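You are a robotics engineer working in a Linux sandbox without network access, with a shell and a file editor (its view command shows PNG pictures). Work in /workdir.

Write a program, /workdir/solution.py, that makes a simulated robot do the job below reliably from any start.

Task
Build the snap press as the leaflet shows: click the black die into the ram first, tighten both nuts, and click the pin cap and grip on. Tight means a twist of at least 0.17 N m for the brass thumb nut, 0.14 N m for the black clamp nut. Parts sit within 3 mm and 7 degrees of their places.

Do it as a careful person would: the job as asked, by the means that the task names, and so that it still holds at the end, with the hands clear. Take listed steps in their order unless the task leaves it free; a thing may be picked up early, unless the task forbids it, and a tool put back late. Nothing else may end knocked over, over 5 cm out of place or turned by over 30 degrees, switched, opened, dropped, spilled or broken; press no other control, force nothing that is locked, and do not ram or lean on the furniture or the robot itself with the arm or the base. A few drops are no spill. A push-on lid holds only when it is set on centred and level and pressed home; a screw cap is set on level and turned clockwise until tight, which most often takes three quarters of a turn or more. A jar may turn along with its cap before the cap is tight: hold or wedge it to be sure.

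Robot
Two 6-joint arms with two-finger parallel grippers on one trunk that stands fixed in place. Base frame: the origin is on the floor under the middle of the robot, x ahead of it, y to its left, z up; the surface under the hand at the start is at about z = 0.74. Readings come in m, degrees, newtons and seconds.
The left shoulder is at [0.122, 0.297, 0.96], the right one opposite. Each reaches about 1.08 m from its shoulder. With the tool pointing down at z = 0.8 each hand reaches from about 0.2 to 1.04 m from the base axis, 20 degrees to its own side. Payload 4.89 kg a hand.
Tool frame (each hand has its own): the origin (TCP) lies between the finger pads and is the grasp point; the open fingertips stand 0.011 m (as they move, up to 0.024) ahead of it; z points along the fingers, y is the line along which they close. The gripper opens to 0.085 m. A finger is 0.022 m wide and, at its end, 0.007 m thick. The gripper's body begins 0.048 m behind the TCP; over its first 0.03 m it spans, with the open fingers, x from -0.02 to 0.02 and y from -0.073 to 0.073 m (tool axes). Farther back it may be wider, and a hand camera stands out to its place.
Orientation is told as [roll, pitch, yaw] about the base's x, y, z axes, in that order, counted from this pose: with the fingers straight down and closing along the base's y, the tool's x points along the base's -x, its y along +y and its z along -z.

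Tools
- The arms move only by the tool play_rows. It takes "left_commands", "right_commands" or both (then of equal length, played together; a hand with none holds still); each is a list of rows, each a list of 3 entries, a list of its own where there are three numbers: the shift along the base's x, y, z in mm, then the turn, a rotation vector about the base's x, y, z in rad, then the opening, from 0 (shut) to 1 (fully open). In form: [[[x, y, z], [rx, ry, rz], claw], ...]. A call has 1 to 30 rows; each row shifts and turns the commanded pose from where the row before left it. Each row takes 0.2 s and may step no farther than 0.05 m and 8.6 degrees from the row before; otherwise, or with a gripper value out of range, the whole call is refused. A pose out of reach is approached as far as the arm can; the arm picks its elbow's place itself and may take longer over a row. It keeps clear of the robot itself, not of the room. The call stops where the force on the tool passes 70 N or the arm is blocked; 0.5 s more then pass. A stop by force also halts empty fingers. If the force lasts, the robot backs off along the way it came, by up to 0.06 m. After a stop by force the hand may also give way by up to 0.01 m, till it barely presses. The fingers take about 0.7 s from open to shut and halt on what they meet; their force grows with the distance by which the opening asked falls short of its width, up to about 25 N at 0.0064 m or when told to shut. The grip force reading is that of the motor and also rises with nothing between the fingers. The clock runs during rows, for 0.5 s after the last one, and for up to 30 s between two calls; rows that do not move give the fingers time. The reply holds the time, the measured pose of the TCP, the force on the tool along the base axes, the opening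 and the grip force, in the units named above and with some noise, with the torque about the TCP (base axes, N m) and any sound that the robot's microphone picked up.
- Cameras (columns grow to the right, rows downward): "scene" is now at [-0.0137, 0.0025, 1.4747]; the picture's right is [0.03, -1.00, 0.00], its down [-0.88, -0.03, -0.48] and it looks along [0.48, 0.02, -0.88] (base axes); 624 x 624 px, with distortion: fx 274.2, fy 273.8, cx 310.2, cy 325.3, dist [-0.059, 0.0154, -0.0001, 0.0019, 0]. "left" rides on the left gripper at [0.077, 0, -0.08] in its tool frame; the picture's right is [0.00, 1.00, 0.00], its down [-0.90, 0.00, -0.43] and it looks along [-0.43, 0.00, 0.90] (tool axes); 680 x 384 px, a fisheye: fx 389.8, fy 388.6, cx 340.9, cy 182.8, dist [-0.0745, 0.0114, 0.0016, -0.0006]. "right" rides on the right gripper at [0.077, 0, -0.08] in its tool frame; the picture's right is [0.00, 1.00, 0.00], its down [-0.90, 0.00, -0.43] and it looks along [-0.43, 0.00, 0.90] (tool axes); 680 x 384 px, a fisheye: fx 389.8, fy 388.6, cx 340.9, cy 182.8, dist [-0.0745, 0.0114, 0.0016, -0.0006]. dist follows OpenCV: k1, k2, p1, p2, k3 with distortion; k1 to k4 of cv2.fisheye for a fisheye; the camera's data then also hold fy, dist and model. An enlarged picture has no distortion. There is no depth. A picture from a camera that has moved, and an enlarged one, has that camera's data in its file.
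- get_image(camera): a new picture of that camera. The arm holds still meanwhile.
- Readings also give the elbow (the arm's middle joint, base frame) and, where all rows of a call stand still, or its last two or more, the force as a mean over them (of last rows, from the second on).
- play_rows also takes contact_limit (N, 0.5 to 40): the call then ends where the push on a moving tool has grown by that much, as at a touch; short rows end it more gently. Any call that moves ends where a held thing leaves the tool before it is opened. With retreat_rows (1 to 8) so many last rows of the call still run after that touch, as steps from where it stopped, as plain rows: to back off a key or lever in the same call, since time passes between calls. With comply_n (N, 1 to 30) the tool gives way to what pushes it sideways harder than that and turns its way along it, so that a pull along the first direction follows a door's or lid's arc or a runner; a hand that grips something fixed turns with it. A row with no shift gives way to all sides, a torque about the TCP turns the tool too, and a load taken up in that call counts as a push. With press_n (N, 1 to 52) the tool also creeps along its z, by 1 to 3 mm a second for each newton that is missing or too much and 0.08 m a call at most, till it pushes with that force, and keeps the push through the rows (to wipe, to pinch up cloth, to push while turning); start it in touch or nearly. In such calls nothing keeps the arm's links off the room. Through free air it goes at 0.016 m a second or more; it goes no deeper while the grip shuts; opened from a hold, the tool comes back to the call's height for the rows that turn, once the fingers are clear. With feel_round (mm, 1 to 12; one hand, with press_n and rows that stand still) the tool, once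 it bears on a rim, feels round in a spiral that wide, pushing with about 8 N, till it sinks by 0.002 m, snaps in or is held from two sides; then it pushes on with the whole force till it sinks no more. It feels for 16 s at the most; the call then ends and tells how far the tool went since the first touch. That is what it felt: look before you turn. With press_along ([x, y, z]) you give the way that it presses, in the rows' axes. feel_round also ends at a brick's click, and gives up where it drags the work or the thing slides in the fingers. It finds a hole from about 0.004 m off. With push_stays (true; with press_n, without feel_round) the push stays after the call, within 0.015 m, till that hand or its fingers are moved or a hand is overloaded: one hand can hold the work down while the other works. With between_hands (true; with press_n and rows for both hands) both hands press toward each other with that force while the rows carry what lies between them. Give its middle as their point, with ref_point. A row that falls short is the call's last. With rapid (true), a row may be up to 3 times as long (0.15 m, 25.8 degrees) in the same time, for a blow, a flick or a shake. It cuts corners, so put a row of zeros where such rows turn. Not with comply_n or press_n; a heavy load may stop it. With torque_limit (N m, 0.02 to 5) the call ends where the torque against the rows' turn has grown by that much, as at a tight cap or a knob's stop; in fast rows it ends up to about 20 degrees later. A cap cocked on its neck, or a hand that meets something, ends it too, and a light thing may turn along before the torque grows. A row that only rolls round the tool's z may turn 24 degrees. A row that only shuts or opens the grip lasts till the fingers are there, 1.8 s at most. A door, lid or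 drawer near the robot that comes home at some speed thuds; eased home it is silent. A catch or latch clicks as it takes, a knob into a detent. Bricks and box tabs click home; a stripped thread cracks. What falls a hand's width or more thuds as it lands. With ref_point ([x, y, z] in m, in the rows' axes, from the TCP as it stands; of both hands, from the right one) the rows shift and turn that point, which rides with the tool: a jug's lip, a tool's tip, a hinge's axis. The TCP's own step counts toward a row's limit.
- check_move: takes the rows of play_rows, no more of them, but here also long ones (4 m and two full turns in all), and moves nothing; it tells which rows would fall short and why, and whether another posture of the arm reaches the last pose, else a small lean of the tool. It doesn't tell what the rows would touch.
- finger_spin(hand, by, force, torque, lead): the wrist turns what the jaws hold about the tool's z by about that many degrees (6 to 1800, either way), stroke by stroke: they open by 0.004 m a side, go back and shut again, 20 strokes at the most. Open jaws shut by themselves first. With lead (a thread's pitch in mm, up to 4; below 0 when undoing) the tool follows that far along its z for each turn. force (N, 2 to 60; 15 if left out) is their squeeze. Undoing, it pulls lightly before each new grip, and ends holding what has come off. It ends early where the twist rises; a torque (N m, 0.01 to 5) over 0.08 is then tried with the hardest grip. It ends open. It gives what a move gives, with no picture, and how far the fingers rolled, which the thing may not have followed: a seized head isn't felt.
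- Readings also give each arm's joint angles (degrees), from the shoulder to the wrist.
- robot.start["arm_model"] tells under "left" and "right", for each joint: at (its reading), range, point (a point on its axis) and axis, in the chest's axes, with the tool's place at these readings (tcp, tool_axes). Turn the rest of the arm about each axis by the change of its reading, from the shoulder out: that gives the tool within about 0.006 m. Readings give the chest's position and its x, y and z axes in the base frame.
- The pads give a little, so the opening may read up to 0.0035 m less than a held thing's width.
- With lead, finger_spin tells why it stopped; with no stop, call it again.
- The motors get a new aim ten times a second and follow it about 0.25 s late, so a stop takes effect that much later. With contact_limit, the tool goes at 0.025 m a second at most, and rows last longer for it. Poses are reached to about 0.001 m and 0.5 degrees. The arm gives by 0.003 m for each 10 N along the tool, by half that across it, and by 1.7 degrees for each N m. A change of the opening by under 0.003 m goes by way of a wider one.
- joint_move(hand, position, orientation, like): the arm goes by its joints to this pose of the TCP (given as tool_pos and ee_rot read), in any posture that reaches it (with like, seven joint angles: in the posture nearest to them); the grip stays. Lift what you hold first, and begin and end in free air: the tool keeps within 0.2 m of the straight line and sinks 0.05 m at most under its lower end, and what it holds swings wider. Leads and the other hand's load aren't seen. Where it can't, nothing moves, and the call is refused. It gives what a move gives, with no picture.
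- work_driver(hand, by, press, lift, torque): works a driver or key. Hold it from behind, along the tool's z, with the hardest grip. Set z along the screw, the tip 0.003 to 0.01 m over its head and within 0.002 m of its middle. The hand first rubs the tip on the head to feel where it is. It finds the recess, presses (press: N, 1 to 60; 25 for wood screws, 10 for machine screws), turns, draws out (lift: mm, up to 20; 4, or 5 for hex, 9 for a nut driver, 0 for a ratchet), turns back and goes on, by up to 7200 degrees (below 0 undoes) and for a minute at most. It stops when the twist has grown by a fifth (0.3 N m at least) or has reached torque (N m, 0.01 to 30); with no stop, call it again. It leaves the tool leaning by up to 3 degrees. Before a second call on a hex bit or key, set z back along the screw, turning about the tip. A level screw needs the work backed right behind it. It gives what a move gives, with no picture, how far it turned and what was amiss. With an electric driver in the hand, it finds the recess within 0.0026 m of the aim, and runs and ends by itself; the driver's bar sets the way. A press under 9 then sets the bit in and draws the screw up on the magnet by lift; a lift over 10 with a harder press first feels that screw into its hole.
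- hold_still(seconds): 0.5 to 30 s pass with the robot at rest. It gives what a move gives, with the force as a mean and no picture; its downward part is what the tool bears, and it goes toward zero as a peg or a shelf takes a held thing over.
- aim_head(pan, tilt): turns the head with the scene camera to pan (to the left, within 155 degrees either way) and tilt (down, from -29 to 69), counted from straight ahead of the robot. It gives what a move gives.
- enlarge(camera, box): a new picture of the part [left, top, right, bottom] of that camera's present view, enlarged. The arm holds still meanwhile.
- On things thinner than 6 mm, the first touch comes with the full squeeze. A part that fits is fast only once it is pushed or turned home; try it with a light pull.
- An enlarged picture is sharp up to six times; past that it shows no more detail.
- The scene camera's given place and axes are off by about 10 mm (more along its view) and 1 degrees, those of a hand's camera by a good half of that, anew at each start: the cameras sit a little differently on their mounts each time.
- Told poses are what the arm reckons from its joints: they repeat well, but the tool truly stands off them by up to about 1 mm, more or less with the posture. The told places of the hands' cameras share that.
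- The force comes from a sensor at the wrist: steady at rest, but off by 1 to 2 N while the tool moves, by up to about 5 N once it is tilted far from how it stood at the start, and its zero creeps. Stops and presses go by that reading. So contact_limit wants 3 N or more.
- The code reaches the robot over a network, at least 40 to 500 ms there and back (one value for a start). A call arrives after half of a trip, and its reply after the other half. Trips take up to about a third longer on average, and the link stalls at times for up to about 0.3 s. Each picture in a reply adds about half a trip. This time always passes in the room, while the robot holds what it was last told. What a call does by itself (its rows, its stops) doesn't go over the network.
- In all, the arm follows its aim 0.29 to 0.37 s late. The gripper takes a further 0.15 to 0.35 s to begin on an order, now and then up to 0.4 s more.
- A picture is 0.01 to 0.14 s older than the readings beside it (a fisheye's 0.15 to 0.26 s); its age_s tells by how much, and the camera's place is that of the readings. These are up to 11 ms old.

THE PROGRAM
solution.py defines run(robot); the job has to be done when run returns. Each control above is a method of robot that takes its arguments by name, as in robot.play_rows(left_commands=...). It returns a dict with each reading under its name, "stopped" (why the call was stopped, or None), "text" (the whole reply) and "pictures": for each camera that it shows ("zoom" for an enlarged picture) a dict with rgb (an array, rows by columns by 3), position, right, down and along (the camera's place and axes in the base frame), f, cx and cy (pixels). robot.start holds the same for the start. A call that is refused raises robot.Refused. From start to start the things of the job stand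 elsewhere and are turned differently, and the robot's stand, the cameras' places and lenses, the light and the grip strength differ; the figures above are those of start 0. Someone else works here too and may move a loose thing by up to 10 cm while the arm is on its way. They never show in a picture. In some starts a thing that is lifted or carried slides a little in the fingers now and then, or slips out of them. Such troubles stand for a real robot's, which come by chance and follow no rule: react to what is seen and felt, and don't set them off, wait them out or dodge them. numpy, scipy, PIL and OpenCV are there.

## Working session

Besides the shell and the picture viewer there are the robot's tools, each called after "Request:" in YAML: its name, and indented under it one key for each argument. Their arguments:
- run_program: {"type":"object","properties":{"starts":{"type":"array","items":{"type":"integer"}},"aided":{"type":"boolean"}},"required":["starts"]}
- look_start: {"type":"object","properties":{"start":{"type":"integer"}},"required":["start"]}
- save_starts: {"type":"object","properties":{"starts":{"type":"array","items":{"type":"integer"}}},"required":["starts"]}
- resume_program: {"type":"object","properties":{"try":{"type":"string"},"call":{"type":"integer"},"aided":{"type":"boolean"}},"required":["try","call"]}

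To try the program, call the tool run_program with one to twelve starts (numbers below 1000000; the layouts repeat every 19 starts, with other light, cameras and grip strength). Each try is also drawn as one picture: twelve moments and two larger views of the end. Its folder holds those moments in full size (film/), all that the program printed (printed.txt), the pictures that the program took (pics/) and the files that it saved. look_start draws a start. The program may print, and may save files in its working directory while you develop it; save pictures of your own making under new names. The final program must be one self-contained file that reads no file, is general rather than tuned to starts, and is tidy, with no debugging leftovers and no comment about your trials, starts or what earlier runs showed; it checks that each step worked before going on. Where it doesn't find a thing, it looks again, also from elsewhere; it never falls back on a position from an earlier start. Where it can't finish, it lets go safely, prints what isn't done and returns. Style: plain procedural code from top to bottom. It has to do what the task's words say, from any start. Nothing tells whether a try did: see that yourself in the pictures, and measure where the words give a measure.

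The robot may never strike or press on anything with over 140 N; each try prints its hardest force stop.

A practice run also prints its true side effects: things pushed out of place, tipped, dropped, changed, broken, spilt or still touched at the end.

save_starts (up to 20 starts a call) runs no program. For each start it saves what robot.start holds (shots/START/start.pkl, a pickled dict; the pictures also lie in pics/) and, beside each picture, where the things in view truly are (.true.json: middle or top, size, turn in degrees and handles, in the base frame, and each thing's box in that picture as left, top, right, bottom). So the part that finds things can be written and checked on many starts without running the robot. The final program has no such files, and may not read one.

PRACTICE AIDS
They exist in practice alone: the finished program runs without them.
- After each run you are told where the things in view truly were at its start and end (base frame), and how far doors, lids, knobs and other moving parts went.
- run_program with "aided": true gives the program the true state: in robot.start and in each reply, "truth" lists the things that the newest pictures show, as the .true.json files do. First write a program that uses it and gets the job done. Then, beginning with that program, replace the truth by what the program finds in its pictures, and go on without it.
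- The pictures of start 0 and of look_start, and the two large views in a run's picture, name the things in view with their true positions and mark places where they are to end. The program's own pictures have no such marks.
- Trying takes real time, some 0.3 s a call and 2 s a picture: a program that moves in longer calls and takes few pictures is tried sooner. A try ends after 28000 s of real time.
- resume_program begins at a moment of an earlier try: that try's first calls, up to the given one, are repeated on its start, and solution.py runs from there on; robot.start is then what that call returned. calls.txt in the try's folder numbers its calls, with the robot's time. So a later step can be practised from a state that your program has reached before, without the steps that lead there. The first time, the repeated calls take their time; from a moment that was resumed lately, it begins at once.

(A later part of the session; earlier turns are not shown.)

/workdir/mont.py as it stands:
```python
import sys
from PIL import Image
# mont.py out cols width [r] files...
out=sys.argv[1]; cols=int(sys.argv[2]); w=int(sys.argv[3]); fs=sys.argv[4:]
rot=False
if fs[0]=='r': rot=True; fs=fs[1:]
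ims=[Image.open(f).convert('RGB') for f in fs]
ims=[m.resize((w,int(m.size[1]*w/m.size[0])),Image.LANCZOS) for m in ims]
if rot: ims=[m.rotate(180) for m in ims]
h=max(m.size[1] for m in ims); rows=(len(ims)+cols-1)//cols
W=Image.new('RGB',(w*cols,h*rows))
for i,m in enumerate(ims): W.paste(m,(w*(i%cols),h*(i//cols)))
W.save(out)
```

Request:
run_program:
  starts: [0,4]
  aided: true

```text
start 0: the program ran to its end; ended at 62 s after 50 calls; force stops 0; side effects: none; picture: runs/007_start0/film.png
truly, at the start (base frame, m): brass die middle [0.364, 0.365, 0.761], turned -71.0 degrees; edge guide middle [0.243, 0.252, 0.76], turned 70.0 degrees; press head middle [0.45, 0.092, 0.796], turned -89.0 degrees; return spring middle [0.412, 0.3, 0.763], turned -34.0 degrees; ram middle [0.375, 0.215, 0.785], turned -57.0 degrees; press lever middle [0.507, -0.232, 0.771], turned 0.0 degrees; pivot pin middle [0.407, -0.253, 0.767], turned -102.0 degrees; brass thumb nut middle [0.222, -0.019, 0.749], turned -101.0 degrees; black clamp nut middle [0.274, -0.227, 0.757], turned 47.0 degrees; black die middle [0.447, 0.361, 0.761], turned -169.0 degrees; lever grip middle [0.428, -0.386, 0.779], turned 121.0 degrees; pin cap middle [0.288, -0.036, 0.757], turned 54.0 degrees; snap press leaflet middle [0.707, -0.088, 0.873], turned -102.0 degrees; press frame middle [0.437, -0.05, 0.809], turned -90.0 degrees; snap press kit board middle [0.407, -0.05, 0.755], turned -90.0 degrees
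truly, at the end (base frame, m): brass die middle [0.364, 0.365, 0.761], turned -71.0 degrees; edge guide middle [0.243, 0.252, 0.76], turned 70.0 degrees; press head middle [0.45, 0.092, 0.796], turned -89.0 degrees; return spring middle [0.412, 0.3, 0.763], turned -34.0 degrees; ram middle [0.375, 0.215, 0.785], turned -57.0 degrees; press lever middle [0.507, -0.232, 0.771], turned 0.0 degrees; pivot pin middle [0.407, -0.253, 0.767], turned -102.0 degrees; brass thumb nut middle [0.222, -0.019, 0.749], turned -101.0 degrees; black clamp nut middle [0.274, -0.227, 0.757], turned 47.0 degrees; black die middle [0.447, 0.361, 0.761], turned -169.0 degrees; lever grip middle [0.428, -0.386, 0.779], turned 121.0 degrees; pin cap middle [0.288, -0.036, 0.757], turned 54.0 degrees

start 4: the program ran to its end; ended at 55 s after 50 calls; force stops 0; side effects: none; picture: runs/007_start4/film.png
truly, at the start (base frame, m): brass die middle [0.538, 0.204, 0.761], turned -179.0 degrees; edge guide middle [0.725, 0.266, 0.759], turned 113.0 degrees; press head middle [0.496, 0.405, 0.793], turned 73.0 degrees; return spring middle [0.719, 0.087, 0.751], turned -89.0 degrees; ram middle [0.65, 0.068, 0.785], turned 24.0 degrees; press lever middle [0.657, -0.232, 0.771], turned 0.0 degrees; pivot pin middle [0.557, -0.253, 0.767], turned -103.0 degrees; brass thumb nut middle [0.601, 0.079, 0.757], turned -10.0 degrees; black clamp nut middle [0.499, -0.421, 0.757], turned -89.0 degrees; black die middle [0.398, -0.054, 0.747], turned -90.0 degrees; lever grip middle [0.512, -0.151, 0.779], turned 60.0 degrees; pin cap middle [0.463, -0.033, 0.757], turned 110.0 degrees; press frame middle [0.587, -0.05, 0.809], turned -90.0 degrees; snap press leaflet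 middle [0.841, -0.071, 0.873], turned -91.0 degrees; snap press kit board middle [0.557, -0.05, 0.755], turned -90.0 degrees
truly, at the end (base frame, m): brass die middle [0.538, 0.204, 0.761], turned -179.0 degrees; edge guide middle [0.725, 0.266, 0.759], turned 113.0 degrees; press head middle [0.496, 0.405, 0.793], turned 73.0 degrees; return spring middle [0.719, 0.087, 0.751], turned -89.0 degrees; ram middle [0.65, 0.068, 0.785], turned 24.0 degrees; press lever middle [0.657, -0.232, 0.771], turned 0.0 degrees; pivot pin middle [0.557, -0.253, 0.767], turned -103.0 degrees; brass thumb nut middle [0.601, 0.079, 0.757], turned -10.0 degrees; black clamp nut middle [0.499, -0.421, 0.757], turned -89.0 degrees; black die middle [0.398, -0.054, 0.747], turned -90.0 degrees; lever grip middle [0.512, -0.151, 0.779], turned 60.0 degrees; pin cap middle [0.463, -0.033, 0.757], turned 110.0 degrees
```

```bash
cd /workdir && cat dev/dims.py dev/t4.py && python3 tab.py | head -50
```

```text
import sys; sys.path.insert(0,'dev')
from meas import cl, tile, Image
for f in ('00_head','10_math','20_mesh','30_vision'): exec(open(f'src/{f}.py').read())
np.set_printoptions(precision=2,suppress=True,linewidth=200)
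def V(n,s,h):
    p=cl(n,s,h); return dict(rgb=p['rgb'],T=pose(p['C'],p['A']),f=p['f'],fy=p.get('fy',p['f']),cx=p['cx'],cy=p['cy'],dist=p.get('dist'),model=p.get('model'),soft=[])
def overlay(view,shape,T,size=480,crop=True,screens=None,im=None):
    im=view['rgb'].copy() if im is None else im
    i=outline(shape,T,view,screens,most=900); uv=project(view,apply(T,shape['point'][i]))
    lo=np.zeros(2); w=max(im.shape)
    if crop and len(i): c=(uv.max(0)+uv.min(0))/2; w=(uv.max(0)-uv.min(0)).max()*1.15+10; lo=c-w/2
    k=size/w; im=cv2.warpAffine(im,np.array([[k,0,-lo[0]*k],[0,k,-lo[1]*k]]),(size,size),flags=cv2.INTER_CUBIC)
    for u in (uv-lo)*k: cv2.circle(im,(int(u[0]*16),int(u[1]*16)),14,(255,0,255),-1,cv2.LINE_AA,4)
    return im[::-1,::-1]
def deriv(make,par,k,sh):
    for e in (1e-5,-1e-5):
        q=make(**{**par,k:par[k]+e})['point']
        if q.shape==sh['point'].shape: return (q-sh['point'])/e
    return sh['point']*0
def dimfit(make,par,fixed,Ts,views,dofs,reaches=(3,2,1.5,1,0.7,0.5,0.4,0.3),slack=0.25):
    """views: list of (view,k) k index into Ts"""
    names=[k for k in par if k not in fixed]; par=dict(par); par0=dict(par); Ts=[T.copy() for T in Ts]
    off=np.zeros((len(views),2)); n=len(names); N=n+6*len(Ts)+2*len(views)
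    for reach in reaches:
        sh=make(**par); ds=[deriv(make,par,k,sh) for k in names]
        Js=[];rs=[];ws=[]
        for j,(v,k) in enumerate(views):
            v=dict(v); T=Ts[k]; i=outline(sh,T,v,most=700); uv,nr,s=across(sh,T,v,i); uv2=uv+off[j]*s
            d,w=match(v,uv2,nr,max(reach*s,1.2)); J=np.zeros((len(i),N)); P=sh['point'][i]
            for a in range(n): J[:,a]=((project(v,apply(T,P+ds[a][i]*1e-3))-uv)*nr).sum(1)/1e-3/s
            for a in range(6):
                if dofs[k][a]: J[:,n+6*k+a]=((project(v,apply(nudged(T,np.eye(6)[a]*1e-4),P))-uv)*nr).sum(1)/1e-4/s
            J[:,n+6*len(Ts)+2*j:][:,:2]=nr
            Js.append(J); rs.append(d/s); ws.append(w)
        J=np.vstack(Js); r=np.concatenate(rs); w0=np.concatenate(ws); x=np.zeros(N)
        pri=np.r_[np.full(n,0.05),np.full(6*len(Ts),1e-3),np.full(2*len(views),0.6/slack**2)]; x0=np.r_[[par0[k]-par[k] for k in names],np.zeros(6*len(Ts)),-off.ravel()]
        for _ in range(6):
            w=w0/(1+((r-J@x)/(reach/2.5))**2); x=np.linalg.solve(J.T@(J*w[:,None])+np.diag(pri),J.T@(w*r)+pri*x0)
        for a,k in enumerate(names): par[k]+=x[a]
        Ts=[nudged(T,x[n+6*k:n+6*k+6]) for k,T in enumerate(Ts)]; off+=x[n+6*len(Ts):].reshape(-1,2)
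    print(make.__name__,', '.join(f'{k}={par[k]:.2f}' for k in names),'| med %.3f'%np.median(abs(r[w0>0.5])),'off rms %.2f'%np.sqrt((off**2).mean()))
    for T in Ts: print('   at',T[:3,3],'x',T[:3,0]*100,'z',T[:3,2]*100)
    sh=make(**par); out=[]
    for j,(v,k) in enumerate(views):
        v=dict(v); s=v['f']/np.linalg.norm(Ts[k][:3,3]-v['T'][:3,3]); v['cx']+=off[j,0]*s; v['cy']+=off[j,1]*s; out.append((v,sh,Ts[k]))
    return out
import sys; sys.path.insert(0,'dev')
from t2 import *
from scipy.sparse import lil_matrix
sets=[([load(f'runs/004_start0/f{k}') for k in range(11)]+[load(f'runs/005_start0/cal_right{k}') for k in range(5)],[-0.91,0.03,20.56,-0.25,-0.4,0.29,407.28,-51.04,748.91,0.04])]
for s,h,x in ((0,'left',[2.06,5.65,13.32,0.72,0.05,0.47,406.64,-51.28,749.75,-0.04]),(4,'left',[2.36,0.95,4.25,-0.21,0.44,-0.59,556.39,-49.73,749.11,.37]),(4,'right',[-1.18,1.53,11,.21,.01,.1,556.86,-50.71,749.65,.24]),(10,'left',[5.98,2.48,-12.89,.39,-.95,-.52,506.67,-50.93,750.07,-.1]),(10,'right',[.03,-5.56,-6.72,.08,-.25,-.62,507.61,-50.67,749.5,-.09])):
    sets.append(([load(f'runs/005_start{s}/cal_{h}{k}') for k in range(5)],x))
xs=np.linspace(-.125,.125,6); ys=np.linspace(-.4,.4,17)
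P,T,I=gridpts(xs,ys); N=np.abs(np.cross(T,[0,0,1]))
sc=np.array([1e-3]*3+[np.pi/180]*3+[1e-3]*3+[np.pi/180])
pics=[(p,k) for k,(ps,_) in enumerate(sets) for p in ps]
for p,_ in pics: p['g']=ridge_img(p,0.7)
ns=len(sets); x=np.concatenate([np.zeros(23+6)]+[np.array(s[1])*sc for s in sets]+[np.zeros(6*len(pics))])
def world(x,k,idx=slice(None)):
    s=x[29+10*k:39+10*k]; return (P[idx]+N[idx]*x[:23][I[idx]][:,None])@Rot.from_rotvec([0,0,s[9]]).as_matrix().T+s[6:9]
def cam(x,j):
    p,k=pics[j]; q=corrected(corrected(p,x[29+10*k:35+10*k]),x[29+10*ns+6*j:][:6])
    y=x[23:29]; q['f']=p['f']*(1+y[0]); q['fy']=p['fy']*(1+y[0]+y[5]); q['cx']=p['cx']+y[1]*100; q['cy']=p['cy']+y[2]*100; q['dist']=np.array(p['dist'])+[y[3],y[4],0,0]
    return q
for rng,wi in ((3,1e6),(2,1e6),(2,1)):
    M=[find(cam(x,j),world(x,pics[j][1]),T,rng) for j in range(len(pics))]
    def res(x):
        r=[((proj(cam(x,j),world(x,pics[j][1],i))-uv)*n).sum(1) for j,(i,uv,n) in enumerate(M)]
        return np.concatenate(r+[(x[29+10*ns:].reshape(-1,6)*([0.2/0.0003]*3+[0.2/0.001]*3)).ravel(),[x[:6].sum()*1e3,x[6:23].sum()*1e3],x[23:29]*wi])
    n=len(res(x)); Sp=lil_matrix((n,len(x))); o=0
    for j,(i,uv,_) in enumerate(M):
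        k=pics[j][1]; sl=slice(o,o+len(i)); o+=len(i); Sp[sl,:29]=1; Sp[sl,29+10*k:39+10*k]=1; Sp[sl,29+10*ns+6*j:35+10*ns+6*j]=1
    for a in range(6*len(pics)): Sp[o+a,29+10*ns+a]=1
    Sp[-8:,:29]=1
    from scipy.optimize._numdiff import approx_derivative
    for it in range(4):
        r=res(x); J=approx_derivative(res,x,method='2-point',abs_step=1e-7,sparsity=Sp.tocsr()); w=np.ones(n); w[:o]=1/(1+(r[:o]/0.3)**2)
        H=(J.T@J.multiply(w[:,None])).toarray(); x=x-np.linalg.solve(H,J.T@(w*r))
    print('med',np.median(abs(r[:o])),(xs+x[:6])*1e3,(ys+x[6:23])*1e3,x[23:29]*100)
    if rng==2:
      for k in range(ns): print(x[29+10*k:39+10*k]/sc)
    print(np.sqrt((x[29+10*ns:].reshape(-1,6)**2).mean(0))/sc[:6])
press frame 0:[0.437, -0.05, 0.809] -90 | 1:[0.537, -0.05, 0.809] -90 | 2:[0.587, -0.1, 0.809] -90 | 3:[0.487, -0.1, 0.809] -90 | 4:[0.587, -0.05, 0.809] -90 | 5:[0.637, -0.1, 0.809] -90 | 6:[0.437, 0.05, 0.809] -90 | 7:[0.537, 0.05, 0.809] -90 | 8:[0.537, -0.15, 0.809] -90 | 9:[0.487, 0.05, 0.809] -90 | 10:[0.537, -0.05, 0.809] -90 | 11:[0.637, -0.1, 0.809] -90 | 12:[0.537, -0.05, 0.809] -90 | 13:[0.487, -0.05, 0.809] -90 | 14:[0.487, -0.15, 0.809] -90 | 15:[0.587, -0.1, 0.809] -90 | 16:[0.587, -0.1, 0.809] -90 | 17:[0.487, -0.05, 0.809] -90 | 18:[0.587, -0.1, 0.809] -90
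snap press kit board 0:[0.407, -0.05, 0.755] -90 | 1:[0.507, -0.05, 0.755] -90 | 2:[0.557, -0.1, 0.755] -90 | 3:[0.457, -0.1, 0.755] -90 | 4:[0.557, -0.05, 0.755] -90 | 5:[0.607, -0.1, 0.755] -90 | 7:[0.507, 0.05, 0.755] -90 | 8:[0.507, -0.15, 0.755] -90 | 9:[0.457, 0.05, 0.755] -90 | 10:[0.507, -0.05, 0.755] -90 | 11:[0.607, -0.1, 0.755] -90 | 12:[0.507, -0.05, 0.755] -90 | 13:[0.457, -0.05, 0.755] -90 | 14:[0.457, -0.15, 0.755] -90 | 15:[0.557, -0.1, 0.755] -90 | 16:[0.557, -0.1, 0.755] -90 | 17:[0.457, -0.05, 0.755] -90 | 18:[0.557, -0.1, 0.755] -90
brass die [0.022, 0.022, 0.024] 0:(-73,415,0) y19 1:(21,428,0) y-66 2:(-163,68,0) y83 3:(-69,-93,0) y25 4:(-49,254,0) y-89 5:(3,-136,0) y-130 6:(-184,-64,-9) y170 7:(152,75,-9) y4 T180 8:(-81,325,0) y163 9:(18,129,0) y34 10:(-144,-31,0) y-122 11:(-181,79,-9) y79 12:(-9,119,0) y47 13:(-155,230,0) y-22 14:(-152,150,0) y108 15:(-185,88,-9) y-58 16:(-200,-87,-9) y-96 17:(50,316,0) y121 18:(-77,176,-10) y29 T62
edge guide [0.11, 0.043, 0.028] 0:(-194,302,-9) y160 T8 1:(-4,188,0) y135 2:(-198,191,-9) y160 T8 3:(103,411,0) y-61 4:(138,316,-10) y-157 T8 5:(-60,363,0) y-133 6:(-78,398,0) y-144 7:(-18,286,0) y-177 8:(84,353,0) y172 9:(-193,379,-9) y-72 T7 10:(-89,450,-9) y112 T9 11:(106,390,0) y14 12:(-201,42,-9) y-151 T6 13:(-52,106,0) y83 14:(-144,354,0) y-27 15:(-48,424,0) y29 16:(9,295,0) y-16 17:(-182,150,-9) y164 T11 18:(-159,137,0) y-167
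press head [0.04, 0.138, 0.094] 0:(13,142,0) y1 1:(143,315,-9) y-43 T6 2:(-87,451,-9) y154 T8 3:(5,298,0) y-9 4:(-91,455,-9) y163 T9 5:(-200,91,-9) y133 T6 6:(-11,145,0) y-45 7:(55,460,-10) y-150 T8 8:(-148,213,0) y95 9:(90,425,0) y-150 10:(-150,273,0) y-15 11:(47,238,0) y6 12:(18,262,0) y-146 13:(133,321,-9) y63 T8 14:(60,307,0) y136 15:(-14,210,0) y-167 16:(-15,441,-11) y-34 T11 17:(68,382,0) y-5 18:(35,302,0) y4
return spring [0.024, 0.023, 0.028] 0:(-25,350,0) y56 1:(-81,364,0) y7 2:(-121,40,0) y102 3:(12,393,0) y-159 4:(132,137,-9) y1 T90 5:(81,350,0) y-54 6:(-126,61,0) y-72 7:(-141,67,0) y-57 8:(-82,263,0) y-179 9:(-211,152,-9) y-86 10:(153,290,-9) y-42 11:(-204,138,-13) y-10 T90 12:(-28,426,0) y-115 13:(-65,208,0) y148 14:(-219,232,-9) y-129 15:(40,471,-9) y6 16:(152,347,-9) y75 17:(47,123,0) y113 18:(22,455,-9) y-46
ram [0.026, 0.026, 0.072] 0:(-62,265,0) y33 1:(-72,289,0) y151 2:(-108,300,0) y102 3:(-222,220,-9) y111 4:(63,118,0) y114 5:(-88,258,0) y144 6:(-219,198,-9) y-113 7:(-56,181,0) y4 8:(-163,111,0) y135 9:(-210,299,-9) y-117 10:(57,477,-18) y-92 T95 11:(-46,143,0) y104 12:(79,423,0) y-135 13:(-18,236,0) y165 14:(-18,406,0) y-124 15:(157,393,-14) y-90 T94 16:(-188,413,-9) y-6 17:(-70,239,0) y-105 18:(36,103,0) y-57
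press lever [0.012, 0.016, 0.166] 0:(70,-182,14) y90 T90 1:(70,-182,14) y90 T90 2:(70,-182,14) y90 T90 3:(70,-182,14) y90 T90 4:(70,-182,14) y90 T90 5:(70,-182,14) y90 T90 6:(70,-182,14) y90 T90 7:(70,-182,14) y90 T90 8:(70,-182,14) y90 T90 9:(70,-182,14) y90 T90 10:(70,-182,14) y90 T90 11:(70,-182,14) y90 T90 12:(70,-182,14) y90 T90 13:(70,-182,14) y90 T90 14:(70,-182,14) y90 T90 15:(70,-182,14) y90 T90 16:(70,-182,14) y90 T90 17:(70,-182,14) y90 T90 18:(70,-182,14) y90 T90
pivot pin [0.02, 0.02, 0.054] 0:(-30,-203,8) y-12 T90 1:(-30,-203,8) y-11 T90 2:(-30,-203,8) y-13 T90 3:(-30,-203,8) y-11 T90 4:(-30,-203,8) y-13 T90 5:(-30,-203,8) y-13 T90 6:(-30,-203,8) y-13 T90 7:(-30,-203,8) y-13 T90 8:(-30,-203,8) y-13 T90 9:(-30,-203,8) y-13 T90 10:(-30,-203,8) y-13 T90 11:(-30,-203,8) y-11 T90 12:(-30,-203,8) y-13 T90 13:(-30,-203,8) y-13 T90 14:(-30,-203,8) y-11 T90 15:(-30,-203,8) y-13 T90 16:(-30,-203,8) y-13 T90 17:(-30,-203,8) y-11 T90 18:(-30,-203,8) y-13 T90
brass thumb nut [0.024, 0.024, 0.017] 0:(-215,31,-9) y-11 1:(-204,-355,-9) y-34 2:(-3,-145,0) y35 3:(-14,-399,0) y-53 4:(14,129,0) y80 5:(-199,-31,-9) y72 6:(0,-121,0) y-132 7:(-6,-280,0) y36 8:(-98,-407,0) y-150 9:(95,-362,0) y-86 10:(-206,-135,-9) y52 11:(-121,-93,0) y156 12:(97,-309,0) y-78 13:(-60,-415,0) y146 14:(-219,-50,-9) y79 15:(98,-362,0) y-89 16:(-135,-246,0) y52 17:(-151,30,0) y152 18:(-213,-234,-9) y135
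black clamp nut [0.032, 0.032, 0.017] 0:(-163,-177,0) y137 1:(71,-305,0) y69 2:(40,-367,0) y-170 3:(93,-349,0) y135 4:(-88,-371,0) y1 5:(60,-298,0) y-6 6:(-25,-328,0) y148 7:(-69,-381,0) y140 8:(-15,-315,0) y-171 9:(253,-275,-9) y-57 10:(128,-473,-9) y-132 11:(-55,-126,0) y74 12:(-87,-239,0) y-62 13:(-196,9,-9) y23 14:(76,-417,0) y94 15:(-213,-5,-9) y-61 16:(-44,-302,0) y176 17:(-113,-286,0) y-87 18:(13,-440,-15) y-11 T38
black die [0.015, 0.015, 0.025] 0:(10,411,0) y-79 1:(-151,394,0) y76 2:(0,-106,0) y-80 3:(-201,-82,-9) y-60 4:(-189,-4,-11) y0 T90 5:(-95,-92,0) y-41 6:(69,296,0) y4 7:(56,97,0) y35 8:(-159,38,0) y-32 9:(32,277,0) y-117 10:(-226,375,-12) y-145 T90 11:(-140,22,0) y143 12:(50,359,0) y-134 13:(-3,440,-9) y87 14:(-155,241,0) y-10 15:(-109,107,0) y-24 16:(115,138,-9) y-100 17:(79,210,0) y-55 18:(116,183,-9) y131
lever grip [0.024, 0.024, 0.06] 0:(-9,-336,0) y-149 1:(-212,-254,-9) y90 2:(27,-259,0) y-130 3:(-221,-154,-9) y-161 4:(-75,-101,0) y150 5:(-87,-380,0) y121 6:(10,-460,-13) y-91 T90 7:(-71,-118,0) y-49 8:(-108,-151,0) y-30 9:(-19,-485,-9) y-178 10:(-92,-410,0) y-68 11:(171,-270,-9) y-93 12:(-49,-364,0) y-113 13:(103,-402,0) y2 14:(-85,-416,0) y-98 15:(-156,-338,0) y19 16:(102,-373,0) y71 17:(-47,-393,0) y29 18:(-154,-157,0) y168
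pin cap [0.02, 0.02, 0.017] 0:(-149,14,0) y144 1:(17,-215,0) y-132 2:(-107,-407,0) y0 3:(-131,-36,0) y-4 4:(-124,17,0) y-160 5:(9,-193,0) y-68 6:(-124,-266,0) y-131 7:(16,-323,0) y-91 8:(-208,15,-9) y-157 9:(-204,-138,-9) y-22 10:(-1,-151,0) y-74 11:(-147,-253,0) y-128 12:(-108,-378,0) y69 13:(-81,-112,0) y-96 14:(-121,-10,0) y129 15:(-69,-250,0) y-96 16:(-221,-161,-9) y121 17:(-91,-343,0) y-44 18:(-206,-175,-9) y59
snap press leaflet [0.42, 0.193, 0.265] 0:(270,-38,-9) y-12 1:(258,0,-9) y4 2:(244,54,-9) y1 3:(246,-40,-9) y-6 4:(254,-21,-9) y-1 5:(278,-18,-9) y7 6:(280,13,-9) y-10 7:(265,38,-9) y7 8:(261,13,-9) y2 9:(268,48,-9) y7 10:(283,31,-9) y-1 11:(243,-6,-9) y-3 12:(245,-30,-9) y-1 13:(269,-20,-9) y7 14:(273,-16,-9) y1 15:(258,23,-9) y-3 16:(263,87,-9) y-5 17:(266,-13,-9) y0 18:(261,-3,-9) y-5
snap press kit board [0.86, 0.28, 0.03] 0:(-30,0,-9) y0 1:(-30,0,-9) y0 2:(-30,0,-9) y0 3:(-30,0,-9) y0 4:(-30,0,-9) y0 5:(-30,0,-9) y0 6:-- 7:(-30,0,-9) y0 8:(-30,0,-9) y0 9:(-30,0,-9) y0 10:(-30,0,-9) y0 11:(-30,0,-9) y0 12:(-30,0,-9) y0 13:(-30,0,-9) y0 14:(-30,0,-9) y0 15:(-30,0,-9) y0 16:(-30,0,-9) y0 17:(-30,0,-9) y0 18:(-30,0,-9) y0
0 [0.5555, 0.5202, 1.0359] [0.0, -0.1, 0.0] [0.5584, -0.0477, 1.0924] [0.1, -0.1, 0.0] [0.0002, 0.0, 0.9598] [1.9, 61.4] [-0.01  0.    1.47] 274.2 (624, 624) 389.8
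1 [0.573, 0.401, 1.0256] [0.0, 0.0, 0.0] [0.555, -0.0806, 1.0245] [0.1, -0.1, 0.1] [-0.0002, 0.0, 0.9601] [-4.1, 52.8] [-0.   -0.01  1.49] 293.9 (624, 624) 389.8
2 [0.5512, 0.1019, 1.091] [0.0, 0.0, 0.0] [0.6182, -0.4811, 1.034] [0.1, 0.0, 0.1] [0.0001, 0.0, 0.9599] [-1.0, 62.2] [-0.01 -0.    1.47] 344.8 (624, 624) 389.8
3 [0.5874, 0.1177, 1.0893] [0.0, 0.1, 0.0] [0.6687, -0.4279, 1.0706] [0.0, 0.0, 0.0] [0.0, 0.0001, 0.96] [-7.1, 59.5] [-0.01 -0.01  1.48] 296.1 (624, 624) 389.8
4 [0.5761, 0.2839, 1.0506] [0.0, 0.0, 0.1] [0.609, -0.287, 1.0473] [0.0, 0.0, 0.0] [-0.0, 0.0, 0.96] [1.7, 56.4] [-0.01  0.    1.48] 266.1 (624, 624) 389.8
5 [0.5556, 0.0742, 1.055] [0.0, 0.0, 0.0] [0.58, -0.3082, 1.0523] [0.1, 0.0, -0.1] [0.0, -0.0, 0.9599] [-5.6, 49.0] [ 0.   -0.01  1.49] 353.2 (624, 624) 389.8
6 [0.6106, 0.4718, 1.0335] [0.0, 0.1, 0.1] [0.6764, -0.1968, 1.0089] [0.0, -0.1, 0.0] [0.0, -0.0001, 0.96] [5.4, 60.9] [-0.01  0.01  1.48] 271.4 (624, 624) 389.8
7 [0.5018, 0.2494, 1.0501] [0.0, 0.0, 0.0] [0.5467, -0.1198, 1.0713] [0.0, 0.0, 0.1] [0.0001, 0.0, 0.96] [7.1, 49.4] [0.   0.01 1.49] 314.6 (624, 624) 389.8
8 [0.5512, 0.0959, 1.0405] [0.0, 0.2, 0.2] [0.654, -0.3633, 1.0008] [-0.1, 0.0, 0.0] [-0.0001, -0.0001, 0.96] [-14.0, 55.6] [-0.01 -0.02  1.48] 349.0 (624, 624) 389.8
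9 [0.6441, 0.4048, 1.107] [0.0, 0.0, 0.0] [0.5573, -0.0597, 1.0849] [0.0, 0.0, 0.0] [0.0, -0.0, 0.96] [3.6, 59.7] [-0.01  0.    1.48] 344.1 (624, 624) 389.8
10 [0.6178, 0.2685, 1.1031] [0.0, 0.0, 0.0] [0.5541, -0.2164, 1.0442] [0.0, 0.0, 0.0] [-0.0001, 0.0001, 0.96] [-0.7, 63.6] [-0.02 -0.    1.47] 343.6 (624, 624) 389.8
11 [0.5759, 0.1604, 1.0172] [0.0, -0.1, 0.0] [0.5175, -0.3033, 1.0244] [0.0, 0.0, 0.0] [0.0001, 0.0001, 0.96] [-2.3, 43.3] [ 0.01 -0.    1.5 ] 278.2 (624, 624) 389.8
12 [0.6914, 0.3467, 1.0069] [0.0, 0.0, 0.0] [0.5524, -0.0945, 1.0904] [0.1, -0.1, 0.0] [-0.0001, -0.0, 0.9598] [-2.6, 56.6] [-0.01 -0.    1.48] 307.9 (624, 624) 389.8
13 [0.5573, 0.3862, 1.0011] [-0.1, -0.1, 0.2] [0.6442, -0.1347, 1.0463] [0.0, 0.0, 0.0] [-0.0002, 0.0001, 0.9598] [-3.4, 60.5] [-0.01 -0.    1.48] 356.2 (624, 624) 389.8
14 [0.5536, 0.0881, 1.0594] [0.0, 0.0, 0.0] [0.6077, -0.3774, 1.0355] [-0.1, -0.1, 0.0] [0.0, -0.0001, 0.9598] [-13.9, 58.8] [-0.01 -0.02  1.48] 333.7 (624, 624) 389.8
15 [0.6849, 0.2982, 1.0145] [0.0, 0.0, 0.0] [0.5595, -0.23, 1.0425] [0.0, 0.0, 0.0] [-0.0, -0.0001, 0.96] [-5.7, 48.0] [ 0.   -0.01  1.49] 361.0 (624, 624) 389.8
16 [0.5468, 0.1229, 1.0716] [0.0, 0.1, 0.0] [0.6318, -0.4318, 1.0977] [0.0, -0.1, 0.0] [-0.0001, -0.0, 0.9599] [0.0, 49.8] [ 0.   -0.    1.49] 296.4 (624, 624) 389.8
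17 [0.6632, 0.3744, 1.0685] [0.0, 0.0, 0.0] [0.6407, -0.2243, 1.0041] [0.1, 0.1, 0.0] [0.0, 0.0001, 0.9601] [-5.6, 60.1] [-0.01 -0.01  1.48] 330.7 (624, 624) 389.8
18 [0.5579, 0.315, 1.0065] [0.0, 0.0, 0.0] [0.6041, -0.2766, 1.0646] [0.0, 0.0, 0.1] [0.0001, -0.0001, 0.96] [-9.4, 59.0] [-0.01 -0.01  1.48] 320.4 (624, 624) 389.8
```

```bash
cd /workdir && ls runs/007_start0 && cat runs/007_start0/printed.txt && cd runs/007_start4 && python3 ../../mont.py ../../pics/a.png 4 400 tile0*.png tile1*.png left0.png left1.png left2.png left3.png leftz.png leftz2.png leftz3.png rightz.png
```

```text
calls.txt
end.state
film
film.png
left.op
left0.pkl
left0.png
left1.pkl
left1.png
left2.pkl
left2.png
left3.pkl
left3.png
leftz.pkl
leftz.png
leftz2.pkl
leftz2.png
leftz3.pkl
leftz3.png
pics
printed.txt
right.op
right0.pkl
right0.png
right1.pkl
right1.png
right2.pkl
right2.png
right3.pkl
right3.png
rightz.pkl
rightz.png
rightz2.pkl
rightz2.png
rightz3.pkl
rightz3.png
scene.pkl
scene.png
solution.py
tile00.pkl
tile00.png
tile01.pkl
tile01.png
tile02.pkl
tile02.png
tile03.pkl
tile03.png
tile10.pkl
tile10.png
tile11.pkl
tile11.png
tile12.pkl
tile12.png
tile13.pkl
tile13.png
truth.pkl
```

```bash
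cd /workdir/runs/007_start4 && python3 ../../mont.py ../../pics/a.png 4 400 tile0*.png tile1*.png left0.png left1.png left2.png left3.png leftz.png leftz2.png leftz3.png rightz.png; ls -la ../../pics/a.png
```

```text
-rw-r--r-- 1 agent agent 2684157 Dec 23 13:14 ../../pics/a.png
```

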